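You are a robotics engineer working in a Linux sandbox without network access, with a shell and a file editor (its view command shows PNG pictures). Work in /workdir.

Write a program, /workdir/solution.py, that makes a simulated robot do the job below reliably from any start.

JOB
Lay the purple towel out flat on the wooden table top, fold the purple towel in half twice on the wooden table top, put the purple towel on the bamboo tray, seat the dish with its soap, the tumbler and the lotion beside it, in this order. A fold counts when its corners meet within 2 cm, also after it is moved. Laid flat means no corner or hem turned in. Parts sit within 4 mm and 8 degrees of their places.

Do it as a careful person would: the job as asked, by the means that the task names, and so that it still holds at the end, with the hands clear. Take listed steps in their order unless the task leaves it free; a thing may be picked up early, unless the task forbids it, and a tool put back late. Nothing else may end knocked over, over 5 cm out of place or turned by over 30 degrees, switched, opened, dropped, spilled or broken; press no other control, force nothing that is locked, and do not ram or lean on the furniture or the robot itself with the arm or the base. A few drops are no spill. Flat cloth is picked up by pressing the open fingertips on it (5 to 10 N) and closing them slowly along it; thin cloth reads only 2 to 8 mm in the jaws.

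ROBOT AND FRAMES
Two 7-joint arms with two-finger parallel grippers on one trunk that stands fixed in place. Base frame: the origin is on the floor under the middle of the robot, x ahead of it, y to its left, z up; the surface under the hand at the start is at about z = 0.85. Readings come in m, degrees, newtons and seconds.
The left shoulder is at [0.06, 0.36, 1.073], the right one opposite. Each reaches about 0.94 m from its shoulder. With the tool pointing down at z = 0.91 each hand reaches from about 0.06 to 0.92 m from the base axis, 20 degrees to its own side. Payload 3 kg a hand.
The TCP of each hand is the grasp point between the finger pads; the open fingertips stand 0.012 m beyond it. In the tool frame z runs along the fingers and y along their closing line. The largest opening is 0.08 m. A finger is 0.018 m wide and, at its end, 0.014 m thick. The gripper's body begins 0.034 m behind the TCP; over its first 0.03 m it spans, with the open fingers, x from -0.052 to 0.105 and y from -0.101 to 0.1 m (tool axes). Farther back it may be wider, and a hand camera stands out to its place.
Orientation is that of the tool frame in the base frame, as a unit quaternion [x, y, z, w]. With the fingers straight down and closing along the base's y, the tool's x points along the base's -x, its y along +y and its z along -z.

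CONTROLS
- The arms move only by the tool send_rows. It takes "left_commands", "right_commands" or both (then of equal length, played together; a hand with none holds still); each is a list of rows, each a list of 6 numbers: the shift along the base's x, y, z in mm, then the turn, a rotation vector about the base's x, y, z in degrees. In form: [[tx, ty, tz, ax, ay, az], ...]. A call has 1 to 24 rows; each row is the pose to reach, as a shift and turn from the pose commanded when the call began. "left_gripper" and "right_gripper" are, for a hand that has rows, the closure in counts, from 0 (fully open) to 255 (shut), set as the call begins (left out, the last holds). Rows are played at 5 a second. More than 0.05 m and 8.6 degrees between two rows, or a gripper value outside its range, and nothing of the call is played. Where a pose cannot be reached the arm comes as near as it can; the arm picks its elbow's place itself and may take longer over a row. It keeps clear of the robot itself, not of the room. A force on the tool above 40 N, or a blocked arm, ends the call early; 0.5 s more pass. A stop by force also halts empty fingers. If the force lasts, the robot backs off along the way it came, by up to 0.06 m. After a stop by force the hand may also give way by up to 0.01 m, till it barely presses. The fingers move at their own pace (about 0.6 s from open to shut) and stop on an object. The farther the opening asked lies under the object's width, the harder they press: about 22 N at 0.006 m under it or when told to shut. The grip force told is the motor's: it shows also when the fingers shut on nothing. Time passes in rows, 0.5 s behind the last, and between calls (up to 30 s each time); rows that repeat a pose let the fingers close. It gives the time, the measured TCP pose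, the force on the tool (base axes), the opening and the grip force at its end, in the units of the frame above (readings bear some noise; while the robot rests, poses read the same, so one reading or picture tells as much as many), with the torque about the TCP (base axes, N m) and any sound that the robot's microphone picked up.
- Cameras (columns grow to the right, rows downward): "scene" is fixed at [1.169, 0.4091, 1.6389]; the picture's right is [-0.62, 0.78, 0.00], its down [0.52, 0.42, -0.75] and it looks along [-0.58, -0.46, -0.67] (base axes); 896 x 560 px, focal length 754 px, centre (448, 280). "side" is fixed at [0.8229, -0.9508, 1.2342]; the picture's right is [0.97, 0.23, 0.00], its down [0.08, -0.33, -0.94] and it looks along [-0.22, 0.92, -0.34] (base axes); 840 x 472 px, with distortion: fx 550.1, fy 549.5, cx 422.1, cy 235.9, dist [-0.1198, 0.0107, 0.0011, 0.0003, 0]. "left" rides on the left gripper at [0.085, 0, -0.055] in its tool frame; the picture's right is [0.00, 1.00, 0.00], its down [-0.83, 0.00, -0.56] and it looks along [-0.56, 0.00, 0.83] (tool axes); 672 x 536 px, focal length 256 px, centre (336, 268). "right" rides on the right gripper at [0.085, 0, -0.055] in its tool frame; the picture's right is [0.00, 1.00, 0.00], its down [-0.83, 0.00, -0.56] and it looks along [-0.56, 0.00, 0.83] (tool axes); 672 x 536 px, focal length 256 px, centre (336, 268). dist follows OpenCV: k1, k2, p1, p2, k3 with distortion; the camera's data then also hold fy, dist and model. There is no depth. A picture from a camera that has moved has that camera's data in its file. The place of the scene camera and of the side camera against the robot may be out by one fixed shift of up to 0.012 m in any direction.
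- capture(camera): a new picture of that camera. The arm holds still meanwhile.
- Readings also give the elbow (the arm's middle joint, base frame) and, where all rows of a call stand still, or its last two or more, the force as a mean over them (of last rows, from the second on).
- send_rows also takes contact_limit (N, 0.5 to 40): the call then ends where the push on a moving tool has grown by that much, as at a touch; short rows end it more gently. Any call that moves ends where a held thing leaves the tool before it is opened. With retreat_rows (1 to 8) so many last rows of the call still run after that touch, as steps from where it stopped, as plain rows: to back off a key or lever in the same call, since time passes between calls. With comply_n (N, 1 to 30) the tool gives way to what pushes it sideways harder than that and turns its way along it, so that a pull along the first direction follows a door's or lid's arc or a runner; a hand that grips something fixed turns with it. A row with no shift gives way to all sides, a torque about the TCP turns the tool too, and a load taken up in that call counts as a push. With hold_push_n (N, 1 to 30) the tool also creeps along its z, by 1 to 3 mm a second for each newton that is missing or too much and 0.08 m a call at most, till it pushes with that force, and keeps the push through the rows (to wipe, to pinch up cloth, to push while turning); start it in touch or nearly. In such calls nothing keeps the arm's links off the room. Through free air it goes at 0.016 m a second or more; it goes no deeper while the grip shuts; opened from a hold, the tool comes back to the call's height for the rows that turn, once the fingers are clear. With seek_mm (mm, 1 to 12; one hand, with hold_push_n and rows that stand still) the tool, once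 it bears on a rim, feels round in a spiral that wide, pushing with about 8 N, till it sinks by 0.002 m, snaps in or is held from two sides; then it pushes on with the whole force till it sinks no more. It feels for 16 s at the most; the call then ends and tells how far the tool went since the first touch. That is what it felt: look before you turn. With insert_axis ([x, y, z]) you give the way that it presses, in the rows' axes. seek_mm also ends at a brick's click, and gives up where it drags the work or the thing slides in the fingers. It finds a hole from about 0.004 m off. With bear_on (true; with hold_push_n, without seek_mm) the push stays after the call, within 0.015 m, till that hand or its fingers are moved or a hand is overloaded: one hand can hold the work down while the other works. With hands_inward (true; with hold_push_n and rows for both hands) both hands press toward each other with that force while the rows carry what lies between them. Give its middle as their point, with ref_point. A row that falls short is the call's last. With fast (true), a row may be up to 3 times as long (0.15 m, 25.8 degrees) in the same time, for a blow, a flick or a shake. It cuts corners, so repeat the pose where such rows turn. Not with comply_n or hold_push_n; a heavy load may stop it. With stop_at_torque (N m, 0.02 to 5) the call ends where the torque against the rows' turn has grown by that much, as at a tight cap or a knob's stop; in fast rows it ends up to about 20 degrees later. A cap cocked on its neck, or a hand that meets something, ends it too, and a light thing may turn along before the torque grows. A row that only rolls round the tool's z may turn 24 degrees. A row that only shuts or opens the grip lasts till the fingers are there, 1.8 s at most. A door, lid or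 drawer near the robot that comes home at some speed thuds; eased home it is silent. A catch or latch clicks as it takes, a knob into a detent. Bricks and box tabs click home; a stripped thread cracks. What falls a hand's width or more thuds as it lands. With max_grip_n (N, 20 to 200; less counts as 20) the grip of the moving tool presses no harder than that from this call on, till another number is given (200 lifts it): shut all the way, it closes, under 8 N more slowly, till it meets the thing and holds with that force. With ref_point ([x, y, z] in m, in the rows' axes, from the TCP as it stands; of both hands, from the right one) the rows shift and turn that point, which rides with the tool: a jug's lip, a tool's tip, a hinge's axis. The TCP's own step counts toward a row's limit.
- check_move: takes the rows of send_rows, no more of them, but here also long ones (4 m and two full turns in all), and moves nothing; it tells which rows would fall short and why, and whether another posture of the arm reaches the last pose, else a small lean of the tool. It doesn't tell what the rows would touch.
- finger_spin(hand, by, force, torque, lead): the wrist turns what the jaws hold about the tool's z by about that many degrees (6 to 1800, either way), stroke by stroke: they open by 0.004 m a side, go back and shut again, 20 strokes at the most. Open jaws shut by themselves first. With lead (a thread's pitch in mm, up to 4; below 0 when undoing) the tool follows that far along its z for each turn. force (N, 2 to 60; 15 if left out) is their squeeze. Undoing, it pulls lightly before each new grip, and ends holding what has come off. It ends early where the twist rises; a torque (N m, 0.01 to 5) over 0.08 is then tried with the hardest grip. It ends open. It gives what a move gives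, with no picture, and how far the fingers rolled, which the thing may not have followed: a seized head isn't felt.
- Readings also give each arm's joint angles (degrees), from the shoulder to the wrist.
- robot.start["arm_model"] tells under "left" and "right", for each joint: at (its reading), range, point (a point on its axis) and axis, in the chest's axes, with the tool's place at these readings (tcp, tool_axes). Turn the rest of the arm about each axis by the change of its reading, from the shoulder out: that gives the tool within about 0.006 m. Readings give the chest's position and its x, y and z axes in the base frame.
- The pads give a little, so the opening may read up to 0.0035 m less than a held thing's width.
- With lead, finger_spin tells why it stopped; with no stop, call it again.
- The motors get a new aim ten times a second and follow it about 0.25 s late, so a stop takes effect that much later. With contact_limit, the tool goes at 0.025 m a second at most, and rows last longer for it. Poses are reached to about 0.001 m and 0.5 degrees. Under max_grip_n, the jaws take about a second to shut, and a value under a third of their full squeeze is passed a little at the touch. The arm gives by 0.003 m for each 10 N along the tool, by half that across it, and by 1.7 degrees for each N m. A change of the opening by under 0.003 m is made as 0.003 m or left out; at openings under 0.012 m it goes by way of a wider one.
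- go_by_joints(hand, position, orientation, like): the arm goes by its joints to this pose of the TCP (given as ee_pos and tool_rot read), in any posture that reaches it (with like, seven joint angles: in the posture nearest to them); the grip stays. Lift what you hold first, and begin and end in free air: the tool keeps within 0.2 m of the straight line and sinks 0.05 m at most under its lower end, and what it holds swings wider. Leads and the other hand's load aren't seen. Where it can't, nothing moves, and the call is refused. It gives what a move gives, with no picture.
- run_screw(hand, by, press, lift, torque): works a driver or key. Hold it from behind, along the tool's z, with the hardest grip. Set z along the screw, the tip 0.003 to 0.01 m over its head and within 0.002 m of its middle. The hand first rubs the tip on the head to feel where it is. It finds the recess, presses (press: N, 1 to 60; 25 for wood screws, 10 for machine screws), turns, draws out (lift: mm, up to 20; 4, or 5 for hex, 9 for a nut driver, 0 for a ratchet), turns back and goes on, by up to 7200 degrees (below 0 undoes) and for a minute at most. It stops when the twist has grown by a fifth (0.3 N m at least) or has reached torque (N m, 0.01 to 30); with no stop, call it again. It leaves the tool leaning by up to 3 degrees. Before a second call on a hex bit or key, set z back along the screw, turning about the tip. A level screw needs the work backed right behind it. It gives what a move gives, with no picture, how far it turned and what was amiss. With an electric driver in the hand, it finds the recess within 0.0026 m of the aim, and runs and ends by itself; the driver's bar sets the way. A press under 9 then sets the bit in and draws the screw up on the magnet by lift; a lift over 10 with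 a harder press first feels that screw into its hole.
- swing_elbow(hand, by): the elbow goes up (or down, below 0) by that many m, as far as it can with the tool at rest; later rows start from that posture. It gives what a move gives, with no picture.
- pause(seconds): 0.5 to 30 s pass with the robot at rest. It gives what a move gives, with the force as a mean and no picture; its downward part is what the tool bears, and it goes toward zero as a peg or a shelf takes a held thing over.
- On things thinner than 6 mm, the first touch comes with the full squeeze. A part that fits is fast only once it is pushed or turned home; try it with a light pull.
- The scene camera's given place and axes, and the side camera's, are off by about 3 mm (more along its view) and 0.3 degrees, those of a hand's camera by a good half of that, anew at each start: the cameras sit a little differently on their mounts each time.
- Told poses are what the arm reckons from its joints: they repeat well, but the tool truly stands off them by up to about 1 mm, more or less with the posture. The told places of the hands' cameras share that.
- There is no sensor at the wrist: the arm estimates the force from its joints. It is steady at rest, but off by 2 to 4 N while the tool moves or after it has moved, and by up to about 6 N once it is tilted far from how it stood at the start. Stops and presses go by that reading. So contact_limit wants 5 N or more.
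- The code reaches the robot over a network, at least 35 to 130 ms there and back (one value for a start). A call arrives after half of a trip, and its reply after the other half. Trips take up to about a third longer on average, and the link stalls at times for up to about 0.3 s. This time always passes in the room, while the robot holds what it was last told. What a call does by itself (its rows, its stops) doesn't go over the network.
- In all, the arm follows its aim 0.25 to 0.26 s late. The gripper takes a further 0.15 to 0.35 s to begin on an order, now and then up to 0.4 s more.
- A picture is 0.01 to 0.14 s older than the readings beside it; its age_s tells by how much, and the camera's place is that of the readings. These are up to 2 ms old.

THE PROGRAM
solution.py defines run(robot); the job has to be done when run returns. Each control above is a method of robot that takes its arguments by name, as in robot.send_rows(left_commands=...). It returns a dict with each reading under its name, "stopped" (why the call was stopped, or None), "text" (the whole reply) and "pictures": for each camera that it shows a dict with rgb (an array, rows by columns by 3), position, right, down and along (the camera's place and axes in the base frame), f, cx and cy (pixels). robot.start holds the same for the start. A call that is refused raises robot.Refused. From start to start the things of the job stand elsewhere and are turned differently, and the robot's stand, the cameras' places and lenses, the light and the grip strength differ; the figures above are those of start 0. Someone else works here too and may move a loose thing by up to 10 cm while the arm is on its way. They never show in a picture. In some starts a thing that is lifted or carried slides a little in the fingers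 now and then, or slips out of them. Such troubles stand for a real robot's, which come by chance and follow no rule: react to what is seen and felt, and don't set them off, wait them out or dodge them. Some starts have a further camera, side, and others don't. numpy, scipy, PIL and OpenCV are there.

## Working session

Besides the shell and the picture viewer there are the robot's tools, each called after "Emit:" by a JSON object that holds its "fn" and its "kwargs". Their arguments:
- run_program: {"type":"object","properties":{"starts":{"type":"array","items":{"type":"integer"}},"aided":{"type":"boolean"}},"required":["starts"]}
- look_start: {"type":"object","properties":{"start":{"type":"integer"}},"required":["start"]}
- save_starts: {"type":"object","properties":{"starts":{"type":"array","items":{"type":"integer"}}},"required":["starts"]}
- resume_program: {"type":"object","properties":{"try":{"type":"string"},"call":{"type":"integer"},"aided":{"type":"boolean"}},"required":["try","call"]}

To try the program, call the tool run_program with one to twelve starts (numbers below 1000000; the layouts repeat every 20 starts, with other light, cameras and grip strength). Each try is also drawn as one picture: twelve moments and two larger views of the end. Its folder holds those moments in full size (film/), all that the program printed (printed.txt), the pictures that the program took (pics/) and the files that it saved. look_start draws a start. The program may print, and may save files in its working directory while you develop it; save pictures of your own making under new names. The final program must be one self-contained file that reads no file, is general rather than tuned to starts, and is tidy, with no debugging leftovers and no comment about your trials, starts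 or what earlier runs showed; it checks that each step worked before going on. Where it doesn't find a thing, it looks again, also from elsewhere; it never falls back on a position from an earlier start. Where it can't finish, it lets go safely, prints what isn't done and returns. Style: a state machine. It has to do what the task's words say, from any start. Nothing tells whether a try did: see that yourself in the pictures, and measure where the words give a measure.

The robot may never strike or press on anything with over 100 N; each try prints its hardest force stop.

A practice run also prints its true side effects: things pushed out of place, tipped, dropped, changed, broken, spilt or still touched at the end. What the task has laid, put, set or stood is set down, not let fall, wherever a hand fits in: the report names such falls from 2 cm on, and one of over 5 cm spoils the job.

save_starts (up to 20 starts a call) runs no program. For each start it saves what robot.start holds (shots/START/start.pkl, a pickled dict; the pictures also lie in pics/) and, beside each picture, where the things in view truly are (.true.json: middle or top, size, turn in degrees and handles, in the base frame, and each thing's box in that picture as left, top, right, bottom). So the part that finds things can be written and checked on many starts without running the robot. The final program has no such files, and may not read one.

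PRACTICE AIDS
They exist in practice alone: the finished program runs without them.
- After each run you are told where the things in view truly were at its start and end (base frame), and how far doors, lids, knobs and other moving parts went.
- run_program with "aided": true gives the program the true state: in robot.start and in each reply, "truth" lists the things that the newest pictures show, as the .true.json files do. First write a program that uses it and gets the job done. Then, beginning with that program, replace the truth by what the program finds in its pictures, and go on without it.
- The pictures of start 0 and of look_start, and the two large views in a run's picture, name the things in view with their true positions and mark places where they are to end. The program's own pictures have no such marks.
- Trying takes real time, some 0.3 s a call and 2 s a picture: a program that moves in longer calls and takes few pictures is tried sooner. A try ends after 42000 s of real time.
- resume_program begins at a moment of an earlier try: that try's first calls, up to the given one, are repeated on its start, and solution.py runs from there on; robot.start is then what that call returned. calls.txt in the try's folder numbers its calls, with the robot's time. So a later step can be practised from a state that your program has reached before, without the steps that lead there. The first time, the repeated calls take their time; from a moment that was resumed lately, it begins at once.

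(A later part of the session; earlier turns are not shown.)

Emit:
{"fn": "run_program", "kwargs": {"starts": [12,0,17,5,9,18,2,3,7,13,14,16], "aided": true}}

```text
start 12: the program crashed; ended at 58 s after 40 calls; force stops 0; side effects: guest towel is still touched; picture: runs/012_start12/film.png
truly, at the start (base frame, m): purple towel middle [0.683, 0.444, 0.862], its own corners [[0.679, 0.301, 0.853], [0.686, 0.298, 0.871], [0.738, 0.576, 0.878], [0.666, 0.593, 0.853]], 31% lying open; wooden table top top [0.935, -0.1, 0.85], turned -90.0 degrees; bamboo tray top [0.815, -0.117, 0.856], turned -90.0 degrees; ribbed soap dish middle [0.617, -0.063, 0.864], turned -3.0 degrees; guest soap middle [0.611, -0.167, 0.867], turned -58.0 degrees; teal tumbler middle [0.606, -0.249, 0.894], turned -93.0 degrees; guest lotion bottle middle [0.603, -0.315, 0.894], turned -93.0 degrees; guest goods tray middle [0.61, -0.175, 0.854], turned -93.0 degrees; bamboo guest tray middle [0.815, -0.17, 0.863], turned -90.0 degrees
truly, at the end (base frame, m): purple towel middle [0.746, 0.182, 0.893], its own corners [[0.649, 0.027, 0.853], [0.848, 0.041, 0.857], [0.826, 0.339, 0.854], [0.656, 0.325, 0.853]], 55% lying open; wooden table top top [0.935, -0.1, 0.85], turned -90.0 degrees; bamboo tray top [0.815, -0.117, 0.856], turned -90.0 degrees; ribbed soap dish middle [0.617, -0.063, 0.864], turned -3.0 degrees; guest soap middle [0.611, -0.167, 0.867], turned -58.0 degrees; teal tumbler middle [0.606, -0.249, 0.894], turned -93.0 degrees; guest lotion bottle middle [0.603, -0.315, 0.894], turned -93.0 degrees; bamboo guest tray middle [0.815, -0.17, 0.863], turned -90.0 degrees; foundation brush middle [0.96, 0.357, 0.857], turned 87.0 degrees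; guest goods tray middle [0.61, -0.175, 0.854], turned -93.0 degrees; pink tablet middle [0.88, 0.514, 0.857], turned 90.0 degrees; new brush head middle [1.012, 0.15, 0.892], turned 90.0 degrees; orange tablet middle [0.859, 0.535, 0.857], turned 90.0 degrees; powder brush middle [1.0, 0.357, 0.86], turned 94.0 degrees; tablet dish middle [0.88, 0.535, 0.857], turned 90.0 degrees; toothbrush button middle [1.035, 0.2, 0.95], slid to -0.0 (shut 0.0, open 0.003)
truly, parts that move: toothbrush button slides from 0 (shut) to 3 (open) mm: -0 at the start, -0 to -0 on the way, -0 at the end
Traceback (most recent call last):
  File "solution.py", line 253, in run
    A.move(A.raised(BOTH, 0.12), pair(e + 0.12, yc, w, 0.21), pair(e - 0.05, yc, w, 0.21), step=0.035)
    ~~~~~~^^^^^^^^^^^^^^^^^^^^^^^^^^^^^^^^^^^^^^^^^^^^^^^^^^^^^^^^^^^^^^^^^^^^^^^^^^^^^^^^^^^^^^^^^^^^
  File "solution.py", line 167, in move
    raise StepFailed(self.reply["stopped"] or "a pose was out of reach")
<run_path>.StepFailed: a pose was out of reach

start 0: the program crashed; ended at 151 s after 115 calls; force stops 0; side effects: none; picture: runs/012_start0/film.png
truly, at the start (base frame, m): purple towel middle [0.654, 0.28, 0.862], its own corners [[0.699, 0.144, 0.853], [0.707, 0.143, 0.871], [0.661, 0.422, 0.877], [0.587, 0.414, 0.853]], 31% lying open; wooden table top top [0.935, -0.3, 0.85], turned -90.0 degrees; bamboo tray top [0.815, -0.317, 0.856], turned -90.0 degrees; ribbed soap dish middle [0.608, -0.259, 0.864], turned 1.0 degrees; guest soap middle [0.611, -0.363, 0.867], turned -54.0 degrees; teal tumbler middle [0.613, -0.445, 0.894], turned -89.0 degrees; guest lotion bottle middle [0.591, -0.506, 0.894], turned -99.0 degrees; guest goods tray middle [0.611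, -0.371, 0.854], turned -89.0 degrees; bamboo guest tray middle [0.815, -0.37, 0.863], turned -90.0 degrees; orange tablet middle [0.859, 0.335, 0.857], turned 90.0 degrees; pink tablet middle [0.88, 0.314, 0.857], turned 90.0 degrees
truly, at the end (base frame, m): purple towel middle [0.83, -0.316, 0.873], its own corners [[0.936, -0.257, 0.861], [0.922, -0.26, 0.859], [0.905, -0.326, 0.859], [0.908, -0.359, 0.859]], 25% lying open; wooden table top top [0.935, -0.3, 0.85], turned -90.0 degrees; bamboo tray top [0.82, -0.289, 0.856], turned -90.0 degrees; ribbed soap dish middle [0.608, -0.259, 0.864], turned 1.0 degrees; guest soap middle [0.611, -0.363, 0.867], turned -54.0 degrees; teal tumbler middle [0.613, -0.445, 0.894], turned -89.0 degrees; guest lotion bottle middle [0.591, -0.506, 0.894], turned -99.0 degrees; bamboo guest tray middle [0.82, -0.343, 0.863], turned -90.0 degrees; new brush head middle [1.012, -0.05, 0.892], turned 90.0 degrees; foundation brush middle [0.96, 0.157, 0.857], turned 87.0 degrees; toothbrush button middle [1.035, 0.0, 0.95], slid to -0.0 (shut 0.0, open 0.003); worn brush head middle [1.048, 0.0, 1.043], turned -90.0 degrees; electric toothbrush middle [1.05, 0.0, 0.925], turned -90.0 degrees; powder brush middle [1.0, 0.157, 0.86], turned 94.0 degrees; battery tester middle [1.12, -0.185, 0.867], turned -90.0 degrees; battery tester button middle [1.128, -0.204, 0.874], slid to -0.0 (shut 0.0, open 0.003)
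truly, parts that move: toothbrush button slides from 0 (shut) to 3 (open) mm: -0 at the start, -0 to -0 on the way, -0 at the end; brush washer start button slides from 0 (shut) to 3 (open) mm: -0 at the start, -0 to -0 on the way, -0 at the end; battery tester button slides from 0 (shut) to 3 (open) mm: -0 at the start, -0 to -0 on the way, -0 at the end
Traceback (most recent call last):
  File "solution.py", line 303, in run
    A.move({RIGHT: within_reach(RIGHT, Pose(g + n * 0.03, tail + 0.06, yaw))}, step=0.02)
    ~~~~~~^^^^^^^^^^^^^^^^^^^^^^^^^^^^^^^^^^^^^^^^^^^^^^^^^^^^^^^^^^^^^^^^^^^^^^^^^^^^^^^
  File "solution.py", line 167, in move
    raise StepFailed(self.reply["stopped"] or "a pose was out of reach")
<run_path>.StepFailed: stopped in row 7 (right hand): the held thing left the tool; the commanded pose is now the measured one

start 17: the program ran to its end; ended at 163 s after 123 calls; force stops 0; side effects: none; picture: runs/012_start17/film.png
truly, at the start (base frame, m): purple towel middle [0.706, 0.242, 0.862], its own corners [[0.727, 0.101, 0.853], [0.734, 0.098, 0.871], [0.737, 0.382, 0.878], [0.663, 0.386, 0.853]], 31% lying open; wooden table top top [0.935, -0.25, 0.85], turned -90.0 degrees; bamboo tray top [0.815, -0.266, 0.856], turned -90.0 degrees; ribbed soap dish middle [0.62, -0.235, 0.864], turned -2.0 degrees; guest soap middle [0.617, -0.339, 0.867], turned -57.0 degrees; teal tumbler middle [0.614, -0.421, 0.894], turned -92.0 degrees; guest lotion bottle middle [0.611, -0.487, 0.894], turned -92.0 degrees; guest goods tray middle [0.616, -0.347, 0.854], turned -92.0 degrees; bamboo guest tray middle [0.815, -0.32, 0.863], turned -90.0 degrees; orange tablet middle [0.859, 0.385, 0.857], turned 90.0 degrees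; pink tablet middle [0.88, 0.364, 0.857], turned 90.0 degrees
truly, at the end (base frame, m): purple towel middle [0.835, -0.209, 0.881], its own corners [[0.926, -0.195, 0.859], [0.891, -0.241, 0.859], [0.887, -0.254, 0.859], [0.846, -0.195, 0.869]], 20% lying open; wooden table top top [0.935, -0.25, 0.85], turned -90.0 degrees; bamboo tray top [0.815, -0.266, 0.856], turned -90.0 degrees; ribbed soap dish middle [0.62, -0.235, 0.864], turned -2.0 degrees; guest soap middle [0.617, -0.339, 0.867], turned -57.0 degrees; teal tumbler middle [0.614, -0.421, 0.894], turned -92.0 degrees; guest lotion bottle middle [0.611, -0.487, 0.894], turned -92.0 degrees; bamboo guest tray middle [0.815, -0.32, 0.863], turned -90.0 degrees; guest goods tray middle [0.616, -0.347, 0.854], turned -92.0 degrees; foundation brush middle [0.96, 0.207, 0.857], turned 87.0 degrees; new brush head middle [1.012, 0.0, 0.892], turned 90.0 degrees; powder brush middle [1.0, 0.207, 0.86], turned 94.0 degrees; worn brush head middle [1.048, 0.05, 1.043], turned -90.0 degrees; electric toothbrush middle [1.05, 0.05, 0.925], turned -90.0 degrees; pink tablet middle [0.88, 0.364, 0.857], turned 90.0 degrees; orange tablet middle [0.859, 0.385, 0.857], turned 90.0 degrees
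truly, parts that move: toothbrush button slides from 0 (shut) to 3 (open) mm: -0 at the start, -0 to -0 on the way, -0 at the end; battery tester button slides from 0 (shut) to 3 (open) mm: -0 at the start, -0 to -0 on the way, -0 at the end

start 5: the program ran to its end; ended at 147 s after 116 calls; force stops 0; side effects: none; picture: runs/012_start5/film.png
truly, at the start (base frame, m): purple towel middle [0.672, 0.428, 0.862], its own corners [[0.669, 0.285, 0.853], [0.676, 0.282, 0.871], [0.726, 0.561, 0.878], [0.654, 0.577, 0.853]], 31% lying open; wooden table top top [0.885, -0.1, 0.85], turned -90.0 degrees; bamboo tray top [0.765, -0.116, 0.856], turned -90.0 degrees; ribbed soap dish middle [0.546, -0.081, 0.864], turned 4.0 degrees; guest soap middle [0.554, -0.185, 0.867], turned -51.0 degrees; teal tumbler middle [0.561, -0.267, 0.894], turned -86.0 degrees; guest lotion bottle middle [0.566, -0.332, 0.894], turned -86.0 degrees; guest goods tray middle [0.555, -0.193, 0.854], turned -86.0 degrees; bamboo guest tray middle [0.765, -0.17, 0.863], turned -90.0 degrees; foundation brush middle [0.91, 0.357, 0.857], turned 87.0 degrees; orange tablet middle [0.809, 0.535, 0.857], turned 90.0 degrees; worn brush head middle [0.998, 0.2, 1.043], turned -90.0 degrees; pink tablet middle [0.83, 0.514, 0.857], turned 90.0 degrees
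truly, at the end (base frame, m): purple towel middle [0.774, -0.107, 0.877], its own corners [[0.877, -0.075, 0.859], [0.841, -0.089, 0.858], [0.851, -0.134, 0.876], [0.853, -0.139, 0.859]], 20% lying open; wooden table top top [0.885, -0.1, 0.85], turned -90.0 degrees; bamboo tray top [0.765, -0.116, 0.856], turned -90.0 degrees; ribbed soap dish middle [0.546, -0.081, 0.864], turned 4.0 degrees; guest soap middle [0.554, -0.185, 0.867], turned -51.0 degrees; teal tumbler middle [0.561, -0.267, 0.894], turned -86.0 degrees; guest lotion bottle middle [0.566, -0.332, 0.894], turned -86.0 degrees; bamboo guest tray middle [0.765, -0.17, 0.863], turned -90.0 degrees; guest goods tray middle [0.555, -0.193, 0.854], turned -86.0 degrees; foundation brush middle [0.91, 0.357, 0.857], turned 87.0 degrees; toothbrush button middle [0.985, 0.2, 0.95], slid to -0.0 (shut 0.0, open 0.003); new brush head middle [0.962, 0.15, 0.892], turned 90.0 degrees; powder brush middle [0.95, 0.357, 0.86], turned 94.0 degrees; worn brush head middle [0.998, 0.2, 1.043], turned -90.0 degrees; electric toothbrush middle [1.0, 0.2, 0.925], turned -90.0 degrees; tablet dish middle [0.83, 0.535, 0.857], turned 90.0 degrees
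truly, parts that move: toothbrush button slides from 0 (shut) to 3 (open) mm: -0 at the start, -0 to -0 on the way, -0 at the end; brush washer start button slides from 0 (shut) to 3 (open) mm: -0 at the start, -0 to -0 on the way, -0 at the end; battery tester button slides from 0 (shut) to 3 (open) mm: -0 at the start, -0 to -0 on the way, -0 at the end

start 9: the program ran to its end; ended at 160 s after 113 calls; force stops 0; side effects: none; picture: runs/012_start9/film.png
truly, at the start (base frame, m): purple towel middle [0.596, 0.427, 0.862], its own corners [[0.64, 0.291, 0.853], [0.647, 0.29, 0.871], [0.604, 0.57, 0.877], [0.53, 0.561, 0.853]], 31% lying open; wooden table top top [0.835, -0.15, 0.85], turned -90.0 degrees; bamboo tray top [0.715, -0.166, 0.856], turned -90.0 degrees; ribbed soap dish middle [0.506, -0.125, 0.864], turned -1.0 degrees; guest soap middle [0.505, -0.229, 0.867], turned -56.0 degrees; teal tumbler middle [0.504, -0.311, 0.894], turned -91.0 degrees; guest lotion bottle middle [0.503, -0.377, 0.894], turned -91.0 degrees; bamboo guest tray middle [0.715, -0.22, 0.863], turned -90.0 degrees; guest goods tray middle [0.505, -0.237, 0.854], turned -91.0 degrees; worn brush head middle [0.948, 0.15, 1.043], turned -90.0 degrees; toothbrush button middle [0.935, 0.15, 0.95], slid to -0.0 (shut 0.0, open 0.003)
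truly, at the end (base frame, m): purple towel middle [0.727, -0.192, 0.878], its own corners [[0.809, -0.211, 0.861], [0.797, -0.229, 0.859], [0.806, -0.236, 0.859], [0.81, -0.257, 0.867]], 21% lying open; wooden table top top [0.835, -0.15, 0.85], turned -90.0 degrees; bamboo tray top [0.715, -0.166, 0.856], turned -90.0 degrees; ribbed soap dish middle [0.506, -0.125, 0.864], turned -1.0 degrees; guest soap middle [0.505, -0.229, 0.867], turned -56.0 degrees; teal tumbler middle [0.504, -0.311, 0.894], turned -91.0 degrees; guest lotion bottle middle [0.503, -0.377, 0.894], turned -91.0 degrees; bamboo guest tray middle [0.715, -0.22, 0.863], turned -90.0 degrees; guest goods tray middle [0.505, -0.237, 0.854], turned -91.0 degrees; foundation brush middle [0.86, 0.307, 0.857], turned 87.0 degrees; toothbrush button middle [0.935, 0.15, 0.95], slid to -0.0 (shut 0.0, open 0.003); new brush head middle [0.912, 0.1, 0.892], turned 90.0 degrees; powder brush middle [0.9, 0.307, 0.86], turned 94.0 degrees; worn brush head middle [0.948, 0.15, 1.043], turned -90.0 degrees; electric toothbrush middle [0.95, 0.15, 0.925], turned -90.0 degrees; pink tablet middle [0.78, 0.464, 0.857], turned 90.0 degrees
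truly, parts that move: toothbrush button slides from 0 (shut) to 3 (open) mm: -0 at the start, -0 to -0 on the way, -0 at the end; battery tester button slides from 0 (shut) to 3 (open) mm: -0 at the start, -0 to -0 on the way, -0 at the end

start 18: the program crashed; ended at 29 s after 22 calls; force stops 0; side effects: none; picture: runs/012_start18/film.png
truly, at the start (base frame, m): purple towel middle [0.548, 0.47, 0.862], its own corners [[0.604, 0.338, 0.853], [0.611, 0.338, 0.871], [0.543, 0.613, 0.877], [0.471, 0.598, 0.853]], 31% lying open; wooden table top top [0.785, -0.1, 0.85], turned -90.0 degrees; bamboo tray top [0.665, -0.116, 0.856], turned -90.0 degrees; ribbed soap dish middle [0.459, -0.057, 0.864], turned -4.0 degrees; guest soap middle [0.453, -0.16, 0.867], turned -59.0 degrees; teal tumbler middle [0.447, -0.242, 0.894], turned -94.0 degrees; guest lotion bottle middle [0.443, -0.308, 0.894], turned -94.0 degrees; bamboo guest tray middle [0.665, -0.17, 0.863], turned -90.0 degrees; guest goods tray middle [0.452, -0.168, 0.854], turned -94.0 degrees; orange tablet middle [0.709, 0.535, 0.857], turned 90.0 degrees; pink tablet middle [0.73, 0.514, 0.857], turned 90.0 degrees; foundation brush middle [0.81, 0.357, 0.857], turned 87.0 degrees; tablet dish middle [0.73, 0.535, 0.857], turned 90.0 degrees
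truly, at the end (base frame, m): purple towel middle [0.493, 0.233, 0.862], its own corners [[0.521, 0.093, 0.853], [0.534, 0.089, 0.871], [0.522, 0.374, 0.875], [0.446, 0.377, 0.853]], 32% lying open; wooden table top top [0.785, -0.1, 0.85], turned -90.0 degrees; bamboo tray top [0.665, -0.116, 0.856], turned -90.0 degrees; ribbed soap dish middle [0.459, -0.057, 0.864], turned -4.0 degrees; guest soap middle [0.453, -0.16, 0.867], turned -59.0 degrees; teal tumbler middle [0.447, -0.242, 0.894], turned -94.0 degrees; guest lotion bottle middle [0.443, -0.308, 0.894], turned -94.0 degrees; orange tablet middle [0.709, 0.535, 0.857], turned 90.0 degrees; pink tablet middle [0.73, 0.514, 0.857], turned 90.0 degrees; guest goods tray middle [0.452, -0.168, 0.854], turned -94.0 degrees; tablet dish middle [0.73, 0.535, 0.857], turned 90.0 degrees; white tablet middle [0.73, 0.556, 0.857], turned 90.0 degrees; yellow tablet middle [0.751, 0.535, 0.857], turned 90.0 degrees; foundation brush middle [0.81, 0.357, 0.857], turned 87.0 degrees; bamboo guest tray middle [0.665, -0.17, 0.863], turned -90.0 degrees; powder brush middle [0.85, 0.357, 0.86], turned 94.0 degrees
truly, parts that move: toothbrush button slides from 0 (shut) to 3 (open) mm: -0 at the start, -0 to -0 on the way, -0 at the end
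Traceback (most recent call last):
  File "solution.py", line 236, in run
    pinch(A, G, op, f, tag='hem %s' % ((op, f),)); A.move(A.raised(BOTH, 0.02)); log('  lifted', jaw(A, BOTH))
                                                   ~~~~~~^^^^^^^^^^^^^^^^^^^^^^
  File "solution.py", line 167, in move
    raise StepFailed(self.reply["stopped"] or "a pose was out of reach")
<run_path>.StepFailed: stopped in row 1 (left hand): the held thing left the tool; the commanded pose is now the measured one

start 2: the program ran to its end; ended at 139 s after 107 calls; force stops 0; side effects: none; picture: runs/012_start2/film.png
truly, at the start (base frame, m): purple towel middle [0.507, 0.228, 0.862], its own corners [[0.495, 0.086, 0.853], [0.501, 0.082, 0.871], [0.569, 0.357, 0.877], [0.498, 0.378, 0.853]], 31% lying open; wooden table top top [0.785, -0.3, 0.85], turned -90.0 degrees; bamboo tray top [0.665, -0.316, 0.856], turned -90.0 degrees; ribbed soap dish middle [0.46, -0.247, 0.864], turned 1.0 degrees; guest soap middle [0.462, -0.351, 0.867], turned -54.0 degrees; teal tumbler middle [0.447, -0.441, 0.894], turned 179.0 degrees; guest lotion bottle middle [0.465, -0.499, 0.894], turned -89.0 degrees; guest goods tray middle [0.462, -0.359, 0.854], turned -89.0 degrees; worn brush head middle [0.898, 0.0, 1.043], turned -90.0 degrees; bamboo guest tray middle [0.665, -0.37, 0.863], turned -90.0 degrees; toothbrush button middle [0.885, 0.0, 0.95], slid to -0.0 (shut 0.0, open 0.003); foundation brush middle [0.81, 0.157, 0.857], turned 87.0 degrees; electric toothbrush middle [0.9, 0.0, 0.925], turned -90.0 degrees; powder brush middle [0.85, 0.157, 0.86], turned 94.0 degrees; new brush head middle [0.862, -0.05, 0.892], turned 90.0 degrees; pink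 tablet middle [0.73, 0.314, 0.857], turned 90.0 degrees
truly, at the end (base frame, m): purple towel middle [0.677, -0.291, 0.88], its own corners [[0.766, -0.264, 0.867], [0.75, -0.246, 0.864], [0.761, -0.252, 0.859], [0.756, -0.288, 0.859]], 16% lying open; wooden table top top [0.785, -0.3, 0.85], turned -90.0 degrees; bamboo tray top [0.665, -0.316, 0.856], turned -90.0 degrees; ribbed soap dish middle [0.46, -0.247, 0.864], turned 1.0 degrees; guest soap middle [0.462, -0.351, 0.867], turned -54.0 degrees; teal tumbler middle [0.447, -0.441, 0.894], turned 179.0 degrees; guest lotion bottle middle [0.465, -0.499, 0.894], turned -89.0 degrees; bamboo guest tray middle [0.665, -0.37, 0.863], turned -90.0 degrees; guest goods tray middle [0.462, -0.359, 0.854], turned -89.0 degrees; foundation brush middle [0.81, 0.157, 0.857], turned 87.0 degrees; new brush head middle [0.862, -0.05, 0.892], turned 90.0 degrees; powder brush middle [0.85, 0.157, 0.86], turned 94.0 degrees; worn brush head middle [0.898, 0.0, 1.043], turned -90.0 degrees; electric toothbrush middle [0.9, 0.0, 0.925], turned -90.0 degrees; pink tablet middle [0.73, 0.314, 0.857], turned 90.0 degrees; orange tablet middle [0.709, 0.335, 0.857], turned 90.0 degrees
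truly, parts that move: toothbrush button slides from 0 (shut) to 3 (open) mm: -0 at the start, -0 to -0 on the way, -0 at the end; battery tester button slides from 0 (shut) to 3 (open) mm: -0 at the start, -0 to -0 on the way, -0 at the end

start 3: the program crashed; ended at 31 s after 22 calls; force stops 0; side effects: none; picture: runs/012_start3/film.png
truly, at the start (base frame, m): purple towel middle [0.565, 0.33, 0.862], its own corners [[0.61, 0.194, 0.853], [0.617, 0.193, 0.871], [0.572, 0.473, 0.877], [0.498, 0.464, 0.853]], 31% lying open; wooden table top top [0.835, -0.2, 0.85], turned -90.0 degrees; bamboo tray top [0.715, -0.216, 0.856], turned -90.0 degrees; ribbed soap dish middle [0.519, -0.174, 0.864], turned -2.0 degrees; guest soap middle [0.515, -0.278, 0.867], turned -57.0 degrees; teal tumbler middle [0.512, -0.36, 0.894], turned -92.0 degrees; guest lotion bottle middle [0.51, -0.426, 0.894], turned -92.0 degrees; guest goods tray middle [0.515, -0.286, 0.854], turned -92.0 degrees; bamboo guest tray middle [0.715, -0.27, 0.863], turned -90.0 degrees; worn brush head middle [0.948, 0.1, 1.043], turned -90.0 degrees; toothbrush button middle [0.935, 0.1, 0.95], slid to -0.0 (shut 0.0, open 0.003); foundation brush middle [0.86, 0.257, 0.857], turned 87.0 degrees; pink tablet middle [0.78, 0.414, 0.857], turned 90.0 degrees; powder brush middle [0.9, 0.257, 0.86], turned 94.0 degrees; electric toothbrush middle [0.95, 0.1, 0.925], turned -90.0 degrees; orange tablet middle [0.759, 0.435, 0.857], turned 90.0 degrees
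truly, at the end (base frame, m): purple towel middle [0.543, 0.134, 0.862], its own corners [[0.574, -0.007, 0.853], [0.586, -0.01, 0.871], [0.567, 0.278, 0.874], [0.491, 0.278, 0.853]], 32% lying open; wooden table top top [0.835, -0.2, 0.85], turned -90.0 degrees; bamboo tray top [0.715, -0.216, 0.856], turned -90.0 degrees; ribbed soap dish middle [0.519, -0.174, 0.864], turned -2.0 degrees; guest soap middle [0.515, -0.278, 0.867], turned -57.0 degrees; teal tumbler middle [0.512, -0.36, 0.894], turned -92.0 degrees; guest lotion bottle middle [0.51, -0.426, 0.894], turned -92.0 degrees; orange tablet middle [0.759, 0.435, 0.857], turned 90.0 degrees; pink tablet middle [0.78, 0.414, 0.857], turned 90.0 degrees; tablet dish middle [0.78, 0.435, 0.857], turned 90.0 degrees; guest goods tray middle [0.515, -0.286, 0.854], turned -92.0 degrees; white tablet middle [0.78, 0.456, 0.857], turned 90.0 degrees; yellow tablet middle [0.801, 0.435, 0.857], turned 90.0 degrees; foundation brush middle [0.86, 0.257, 0.857], turned 87.0 degrees; bamboo guest tray middle [0.715, -0.27, 0.863], turned -90.0 degrees; new brush head middle [0.912, 0.05, 0.892], turned 90.0 degrees
truly, parts that move: toothbrush button slides from 0 (shut) to 3 (open) mm: -0 at the start, -0 to -0 on the way, -0 at the end
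Traceback (most recent call last):
  File "solution.py", line 236, in run
    pinch(A, G, op, f, tag='hem %s' % ((op, f),)); A.move(A.raised(BOTH, 0.02)); log('  lifted', jaw(A, BOTH))
                                                   ~~~~~~^^^^^^^^^^^^^^^^^^^^^^
  File "solution.py", line 167, in move
    raise StepFailed(self.reply["stopped"] or "a pose was out of reach")
<run_path>.StepFailed: stopped in row 1 (left hand): the held thing left the tool; the commanded pose is now the measured one

start 7: the program crashed; ended at 46 s after 32 calls; force stops 0; side effects: guest towel is still touched; picture: runs/012_start7/film.png
truly, at the start (base frame, m): purple towel middle [0.584, 0.321, 0.862], its own corners [[0.658, 0.198, 0.853], [0.665, 0.199, 0.871], [0.56, 0.462, 0.877], [0.49, 0.437, 0.853]], 31% lying open; wooden table top top [0.835, -0.25, 0.85], turned -90.0 degrees; bamboo tray top [0.715, -0.266, 0.856], turned -90.0 degrees; ribbed soap dish middle [0.494, -0.233, 0.864], turned 3.0 degrees; guest soap middle [0.501, -0.337, 0.867], turned -52.0 degrees; teal tumbler middle [0.506, -0.419, 0.894], turned -87.0 degrees; guest lotion bottle middle [0.51, -0.484, 0.894], turned -87.0 degrees; guest goods tray middle [0.501, -0.345, 0.854], turned -87.0 degrees; bamboo guest tray middle [0.715, -0.32, 0.863], turned -90.0 degrees; orange tablet middle [0.759, 0.385, 0.857], turned 90.0 degrees; pink tablet middle [0.78, 0.364, 0.857], turned 90.0 degrees
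truly, at the end (base frame, m): purple towel middle [0.543, 0.083, 0.863], its own corners [[0.573, -0.058, 0.853], [0.573, -0.059, 0.873], [0.57, 0.225, 0.872], [0.493, 0.227, 0.853]], 31% lying open; wooden table top top [0.835, -0.25, 0.85], turned -90.0 degrees; bamboo tray top [0.715, -0.266, 0.856], turned -90.0 degrees; ribbed soap dish middle [0.494, -0.233, 0.864], turned 3.0 degrees; guest soap middle [0.501, -0.337, 0.867], turned -52.0 degrees; teal tumbler middle [0.506, -0.419, 0.894], turned -87.0 degrees; guest lotion bottle middle [0.51, -0.484, 0.894], turned -87.0 degrees; orange tablet middle [0.759, 0.385, 0.857], turned 90.0 degrees; pink tablet middle [0.78, 0.364, 0.857], turned 90.0 degrees; tablet dish middle [0.78, 0.385, 0.857], turned 90.0 degrees; white tablet middle [0.78, 0.406, 0.857], turned 90.0 degrees; guest goods tray middle [0.501, -0.345, 0.854], turned -87.0 degrees; foundation brush middle [0.86, 0.207, 0.857], turned 87.0 degrees; bamboo guest tray middle [0.715, -0.32, 0.863], turned -90.0 degrees; new brush head middle [0.912, 0.0, 0.892], turned 90.0 degrees; powder brush middle [0.9, 0.207, 0.86], turned 94.0 degrees
truly, parts that move: toothbrush button slides from 0 (shut) to 3 (open) mm: -0 at the start, -0 to -0 on the way, -0 at the end
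Traceback (most recent call last):
  File "solution.py", line 236, in run
    pinch(A, G, op, f, tag='hem %s' % ((op, f),)); A.move(A.raised(BOTH, 0.02)); log('  lifted', jaw(A, BOTH))
                                                   ~~~~~~^^^^^^^^^^^^^^^^^^^^^^
  File "solution.py", line 167, in move
    raise StepFailed(self.reply["stopped"] or "a pose was out of reach")
<run_path>.StepFailed: stopped in row 1 (left hand): the held thing left the tool; the commanded pose is now the measured one

start 13: the program ran to its end; ended at 133 s after 109 calls; force stops 0; side effects: none; picture: runs/012_start13/film.png
truly, at the start (base frame, m): purple towel middle [0.53, 0.363, 0.862], its own corners [[0.511, 0.222, 0.853], [0.517, 0.217, 0.871], [0.599, 0.489, 0.877], [0.529, 0.513, 0.853]], 31% lying open; wooden table top top [0.785, -0.2, 0.85], turned -90.0 degrees; bamboo tray top [0.665, -0.217, 0.856], turned -90.0 degrees; ribbed soap dish middle [0.443, -0.162, 0.864], turned 2.0 degrees; guest soap middle [0.44, -0.243, 0.867], turned 98.0 degrees; teal tumbler middle [0.449, -0.348, 0.894], turned -88.0 degrees; guest lotion bottle middle [0.444, -0.42, 0.894], turned -165.0 degrees; worn brush head middle [0.898, 0.1, 1.043], turned -90.0 degrees; toothbrush button middle [0.885, 0.1, 0.95], slid to -0.0 (shut 0.0, open 0.003); foundation brush middle [0.81, 0.257, 0.857], turned 87.0 degrees; electric toothbrush middle [0.9, 0.1, 0.925], turned -90.0 degrees; new brush head middle [0.862, 0.05, 0.892], turned 90.0 degrees; powder brush middle [0.85, 0.257, 0.86], turned 94.0 degrees; guest goods tray middle [0.447, -0.274, 0.854], turned -88.0 degrees; pink tablet middle [0.73, 0.414, 0.857], turned 90.0 degrees; bamboo guest tray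 middle [0.665, -0.27, 0.863], turned -90.0 degrees
truly, at the end (base frame, m): purple towel middle [0.671, -0.306, 0.878], its own corners [[0.779, -0.277, 0.859], [0.747, -0.27, 0.859], [0.745, -0.328, 0.875], [0.747, -0.315, 0.859]], 18% lying open; wooden table top top [0.785, -0.2, 0.85], turned -90.0 degrees; bamboo tray top [0.665, -0.251, 0.856], turned -90.0 degrees; ribbed soap dish middle [0.443, -0.162, 0.864], turned 2.0 degrees; guest soap middle [0.44, -0.243, 0.867], turned 98.0 degrees; teal tumbler middle [0.449, -0.348, 0.894], turned -88.0 degrees; guest lotion bottle middle [0.444, -0.42, 0.894], turned -165.0 degrees; bamboo guest tray middle [0.665, -0.304, 0.863], turned -90.0 degrees; guest goods tray middle [0.447, -0.274, 0.854], turned -88.0 degrees; foundation brush middle [0.81, 0.257, 0.857], turned 87.0 degrees; new brush head middle [0.862, 0.05, 0.892], turned 90.0 degrees; powder brush middle [0.85, 0.257, 0.86], turned 94.0 degrees; worn brush head middle [0.898, 0.1, 1.043], turned -90.0 degrees; electric toothbrush middle [0.9, 0.1, 0.925], turned -90.0 degrees; tablet dish middle [0.73, 0.435, 0.857], turned 90.0 degrees; battery tester button middle [0.978, -0.104, 0.874], slid to -0.0 (shut 0.0, open 0.003)
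truly, parts that move: toothbrush button slides from 0 (shut) to 3 (open) mm: -0 at the start, -0 to -0 on the way, -0 at the end; brush washer start button slides from 0 (shut) to 3 (open) mm: -0 at the start, -0 to -0 on the way, -0 at the end; battery tester button slides from 0 (shut) to 3 (open) mm: -0 at the start, -0 to -0 on the way, -0 at the end

start 14: the program crashed; ended at 21 s after 15 calls; force stops 0; side effects: guest towel is still touched; picture: runs/012_start14/film.png
truly, at the start (base frame, m): purple towel middle [0.607, 0.227, 0.862], its own corners [[0.652, 0.091, 0.853], [0.659, 0.09, 0.871], [0.614, 0.369, 0.877], [0.54, 0.361, 0.853]], 31% lying open; wooden table top top [0.885, -0.25, 0.85], turned -90.0 degrees; bamboo tray top [0.765, -0.267, 0.856], turned -90.0 degrees; ribbed soap dish middle [0.545, -0.21, 0.864], turned 2.0 degrees; guest soap middle [0.549, -0.314, 0.867], turned -53.0 degrees; teal tumbler middle [0.552, -0.396, 0.894], turned -88.0 degrees; guest lotion bottle middle [0.554, -0.461, 0.894], turned -88.0 degrees; guest goods tray middle [0.549, -0.322, 0.854], turned -88.0 degrees; bamboo guest tray middle [0.765, -0.32, 0.863], turned -90.0 degrees
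truly, at the end (base frame, m): purple towel middle [0.609, 0.227, 0.863], its own corners [[0.655, 0.091, 0.853], [0.668, 0.089, 0.871], [0.605, 0.368, 0.87], [0.538, 0.361, 0.853]], 32% lying open; wooden table top top [0.885, -0.25, 0.85], turned -90.0 degrees; bamboo tray top [0.765, -0.267, 0.856], turned -90.0 degrees; ribbed soap dish middle [0.545, -0.21, 0.864], turned 2.0 degrees; guest soap middle [0.549, -0.314, 0.867], turned -53.0 degrees; teal tumbler middle [0.552, -0.396, 0.894], turned -88.0 degrees; guest lotion bottle middle [0.554, -0.461, 0.894], turned -88.0 degrees; orange tablet middle [0.809, 0.385, 0.857], turned 90.0 degrees; pink tablet middle [0.83, 0.364, 0.857], turned 90.0 degrees; tablet dish middle [0.83, 0.385, 0.857], turned 90.0 degrees; white tablet middle [0.83, 0.406, 0.857], turned 90.0 degrees; yellow tablet middle [0.851, 0.385, 0.857], turned 90.0 degrees; foundation brush middle [0.91, 0.207, 0.857], turned 87.0 degrees; water jug middle [0.817, 0.55, 0.915], turned 180.0 degrees; powder brush middle [0.95, 0.207, 0.86], turned 94.0 degrees; new brush head middle [0.962, 0.0, 0.892], turned 90.0 degrees
Traceback (most recent call last):
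  File "solution.py", line 236, in run
    pinch(A, G, op, f, tag='hem %s' % ((op, f),)); A.move(A.raised(BOTH, 0.02)); log('  lifted', jaw(A, BOTH))
                                                   ~~~~~~^^^^^^^^^^^^^^^^^^^^^^
  File "solution.py", line 167, in move
    raise StepFailed(self.reply["stopped"] or "a pose was out of reach")
<run_path>.StepFailed: stopped in row 1 (right hand): the held thing left the tool; the commanded pose is now the measured one

start 16: the program crashed; ended at 192 s after 135 calls; force stops 0; side effects: none; picture: runs/012_start16/film.png
truly, at the start (base frame, m): purple towel middle [0.628, 0.323, 0.862], its own corners [[0.635, 0.181, 0.853], [0.642, 0.177, 0.871], [0.673, 0.459, 0.878], [0.599, 0.47, 0.853]], 31% lying open; wooden table top top [0.885, -0.15, 0.85], turned -90.0 degrees; bamboo tray top [0.765, -0.166, 0.856], turned -90.0 degrees; ribbed soap dish middle [0.552, -0.128, 0.864], turned -2.0 degrees; guest soap middle [0.548, -0.232, 0.867], turned -57.0 degrees; teal tumbler middle [0.544, -0.314, 0.894], turned -92.0 degrees; guest lotion bottle middle [0.542, -0.38, 0.894], turned -92.0 degrees; guest goods tray middle [0.547, -0.24, 0.854], turned -92.0 degrees; bamboo guest tray middle [0.765, -0.22, 0.863], turned -90.0 degrees
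truly, at the end (base frame, m): purple towel middle [0.776, -0.21, 0.874], its own corners [[0.88, -0.139, 0.859], [0.856, -0.135, 0.859], [0.851, -0.204, 0.87], [0.856, -0.161, 0.859]], 26% lying open; wooden table top top [0.885, -0.15, 0.85], turned -90.0 degrees; bamboo tray top [0.764, -0.164, 0.856], turned -89.0 degrees; ribbed soap dish middle [0.552, -0.128, 0.864], turned -2.0 degrees; guest soap middle [0.548, -0.232, 0.867], turned -57.0 degrees; teal tumbler middle [0.544, -0.314, 0.894], turned -92.0 degrees; guest lotion bottle middle [0.542, -0.38, 0.894], turned -92.0 degrees; bamboo guest tray middle [0.764, -0.218, 0.863], turned -89.0 degrees; foundation brush middle [0.91, 0.307, 0.857], turned 87.0 degrees; new brush head middle [0.962, 0.1, 0.892], turned 90.0 degrees; toothbrush button middle [0.985, 0.15, 0.95], slid to -0.0 (shut 0.0, open 0.003); powder brush middle [0.95, 0.307, 0.86], turned 94.0 degrees; worn brush head middle [0.998, 0.15, 1.043], turned -90.0 degrees; electric toothbrush middle [1.0, 0.15, 0.925], turned -90.0 degrees; pink tablet middle [0.83, 0.464, 0.857], turned 90.0 degrees; battery tester button middle [1.078, -0.054, 0.874], slid to -0.0 (shut 0.0, open 0.003)
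truly, parts that move: toothbrush button slides from 0 (shut) to 3 (open) mm: -0 at the start, -0 to -0 on the way, -0 at the end; battery tester button slides from 0 (shut) to 3 (open) mm: -0 at the start, -0 to -0 on the way, -0 at the end
Traceback (most recent call last):
  File "solution.py", line 305, in run
    A.move({**P(0.085, tail + 0.06), LEFT: within_reach(LEFT, Pose(vec(e + 0.22, ty + 0.36), 0.15, -90))}, step=0.03, dwell=1); cap(A, 'HANG3', LEFT, RIGHT); C1 = TC(A); log('  HANG3', jaw(A, [RIGHT]), mm(C1 - A.pose[RIGHT].point))
    ~~~~~~^^^^^^^^^^^^^^^^^^^^^^^^^^^^^^^^^^^^^^^^^^^^^^^^^^^^^^^^^^^^^^^^^^^^^^^^^^^^^^^^^^^^^^^^^^^^^^^^^^^^^^^^^^^^^^^^^^^^
  File "solution.py", line 167, in move
    raise StepFailed(self.reply["stopped"] or "a pose was out of reach")
<run_path>.StepFailed: stopped in row 3 (right hand): the held thing left the tool; the commanded pose is now the measured one
```

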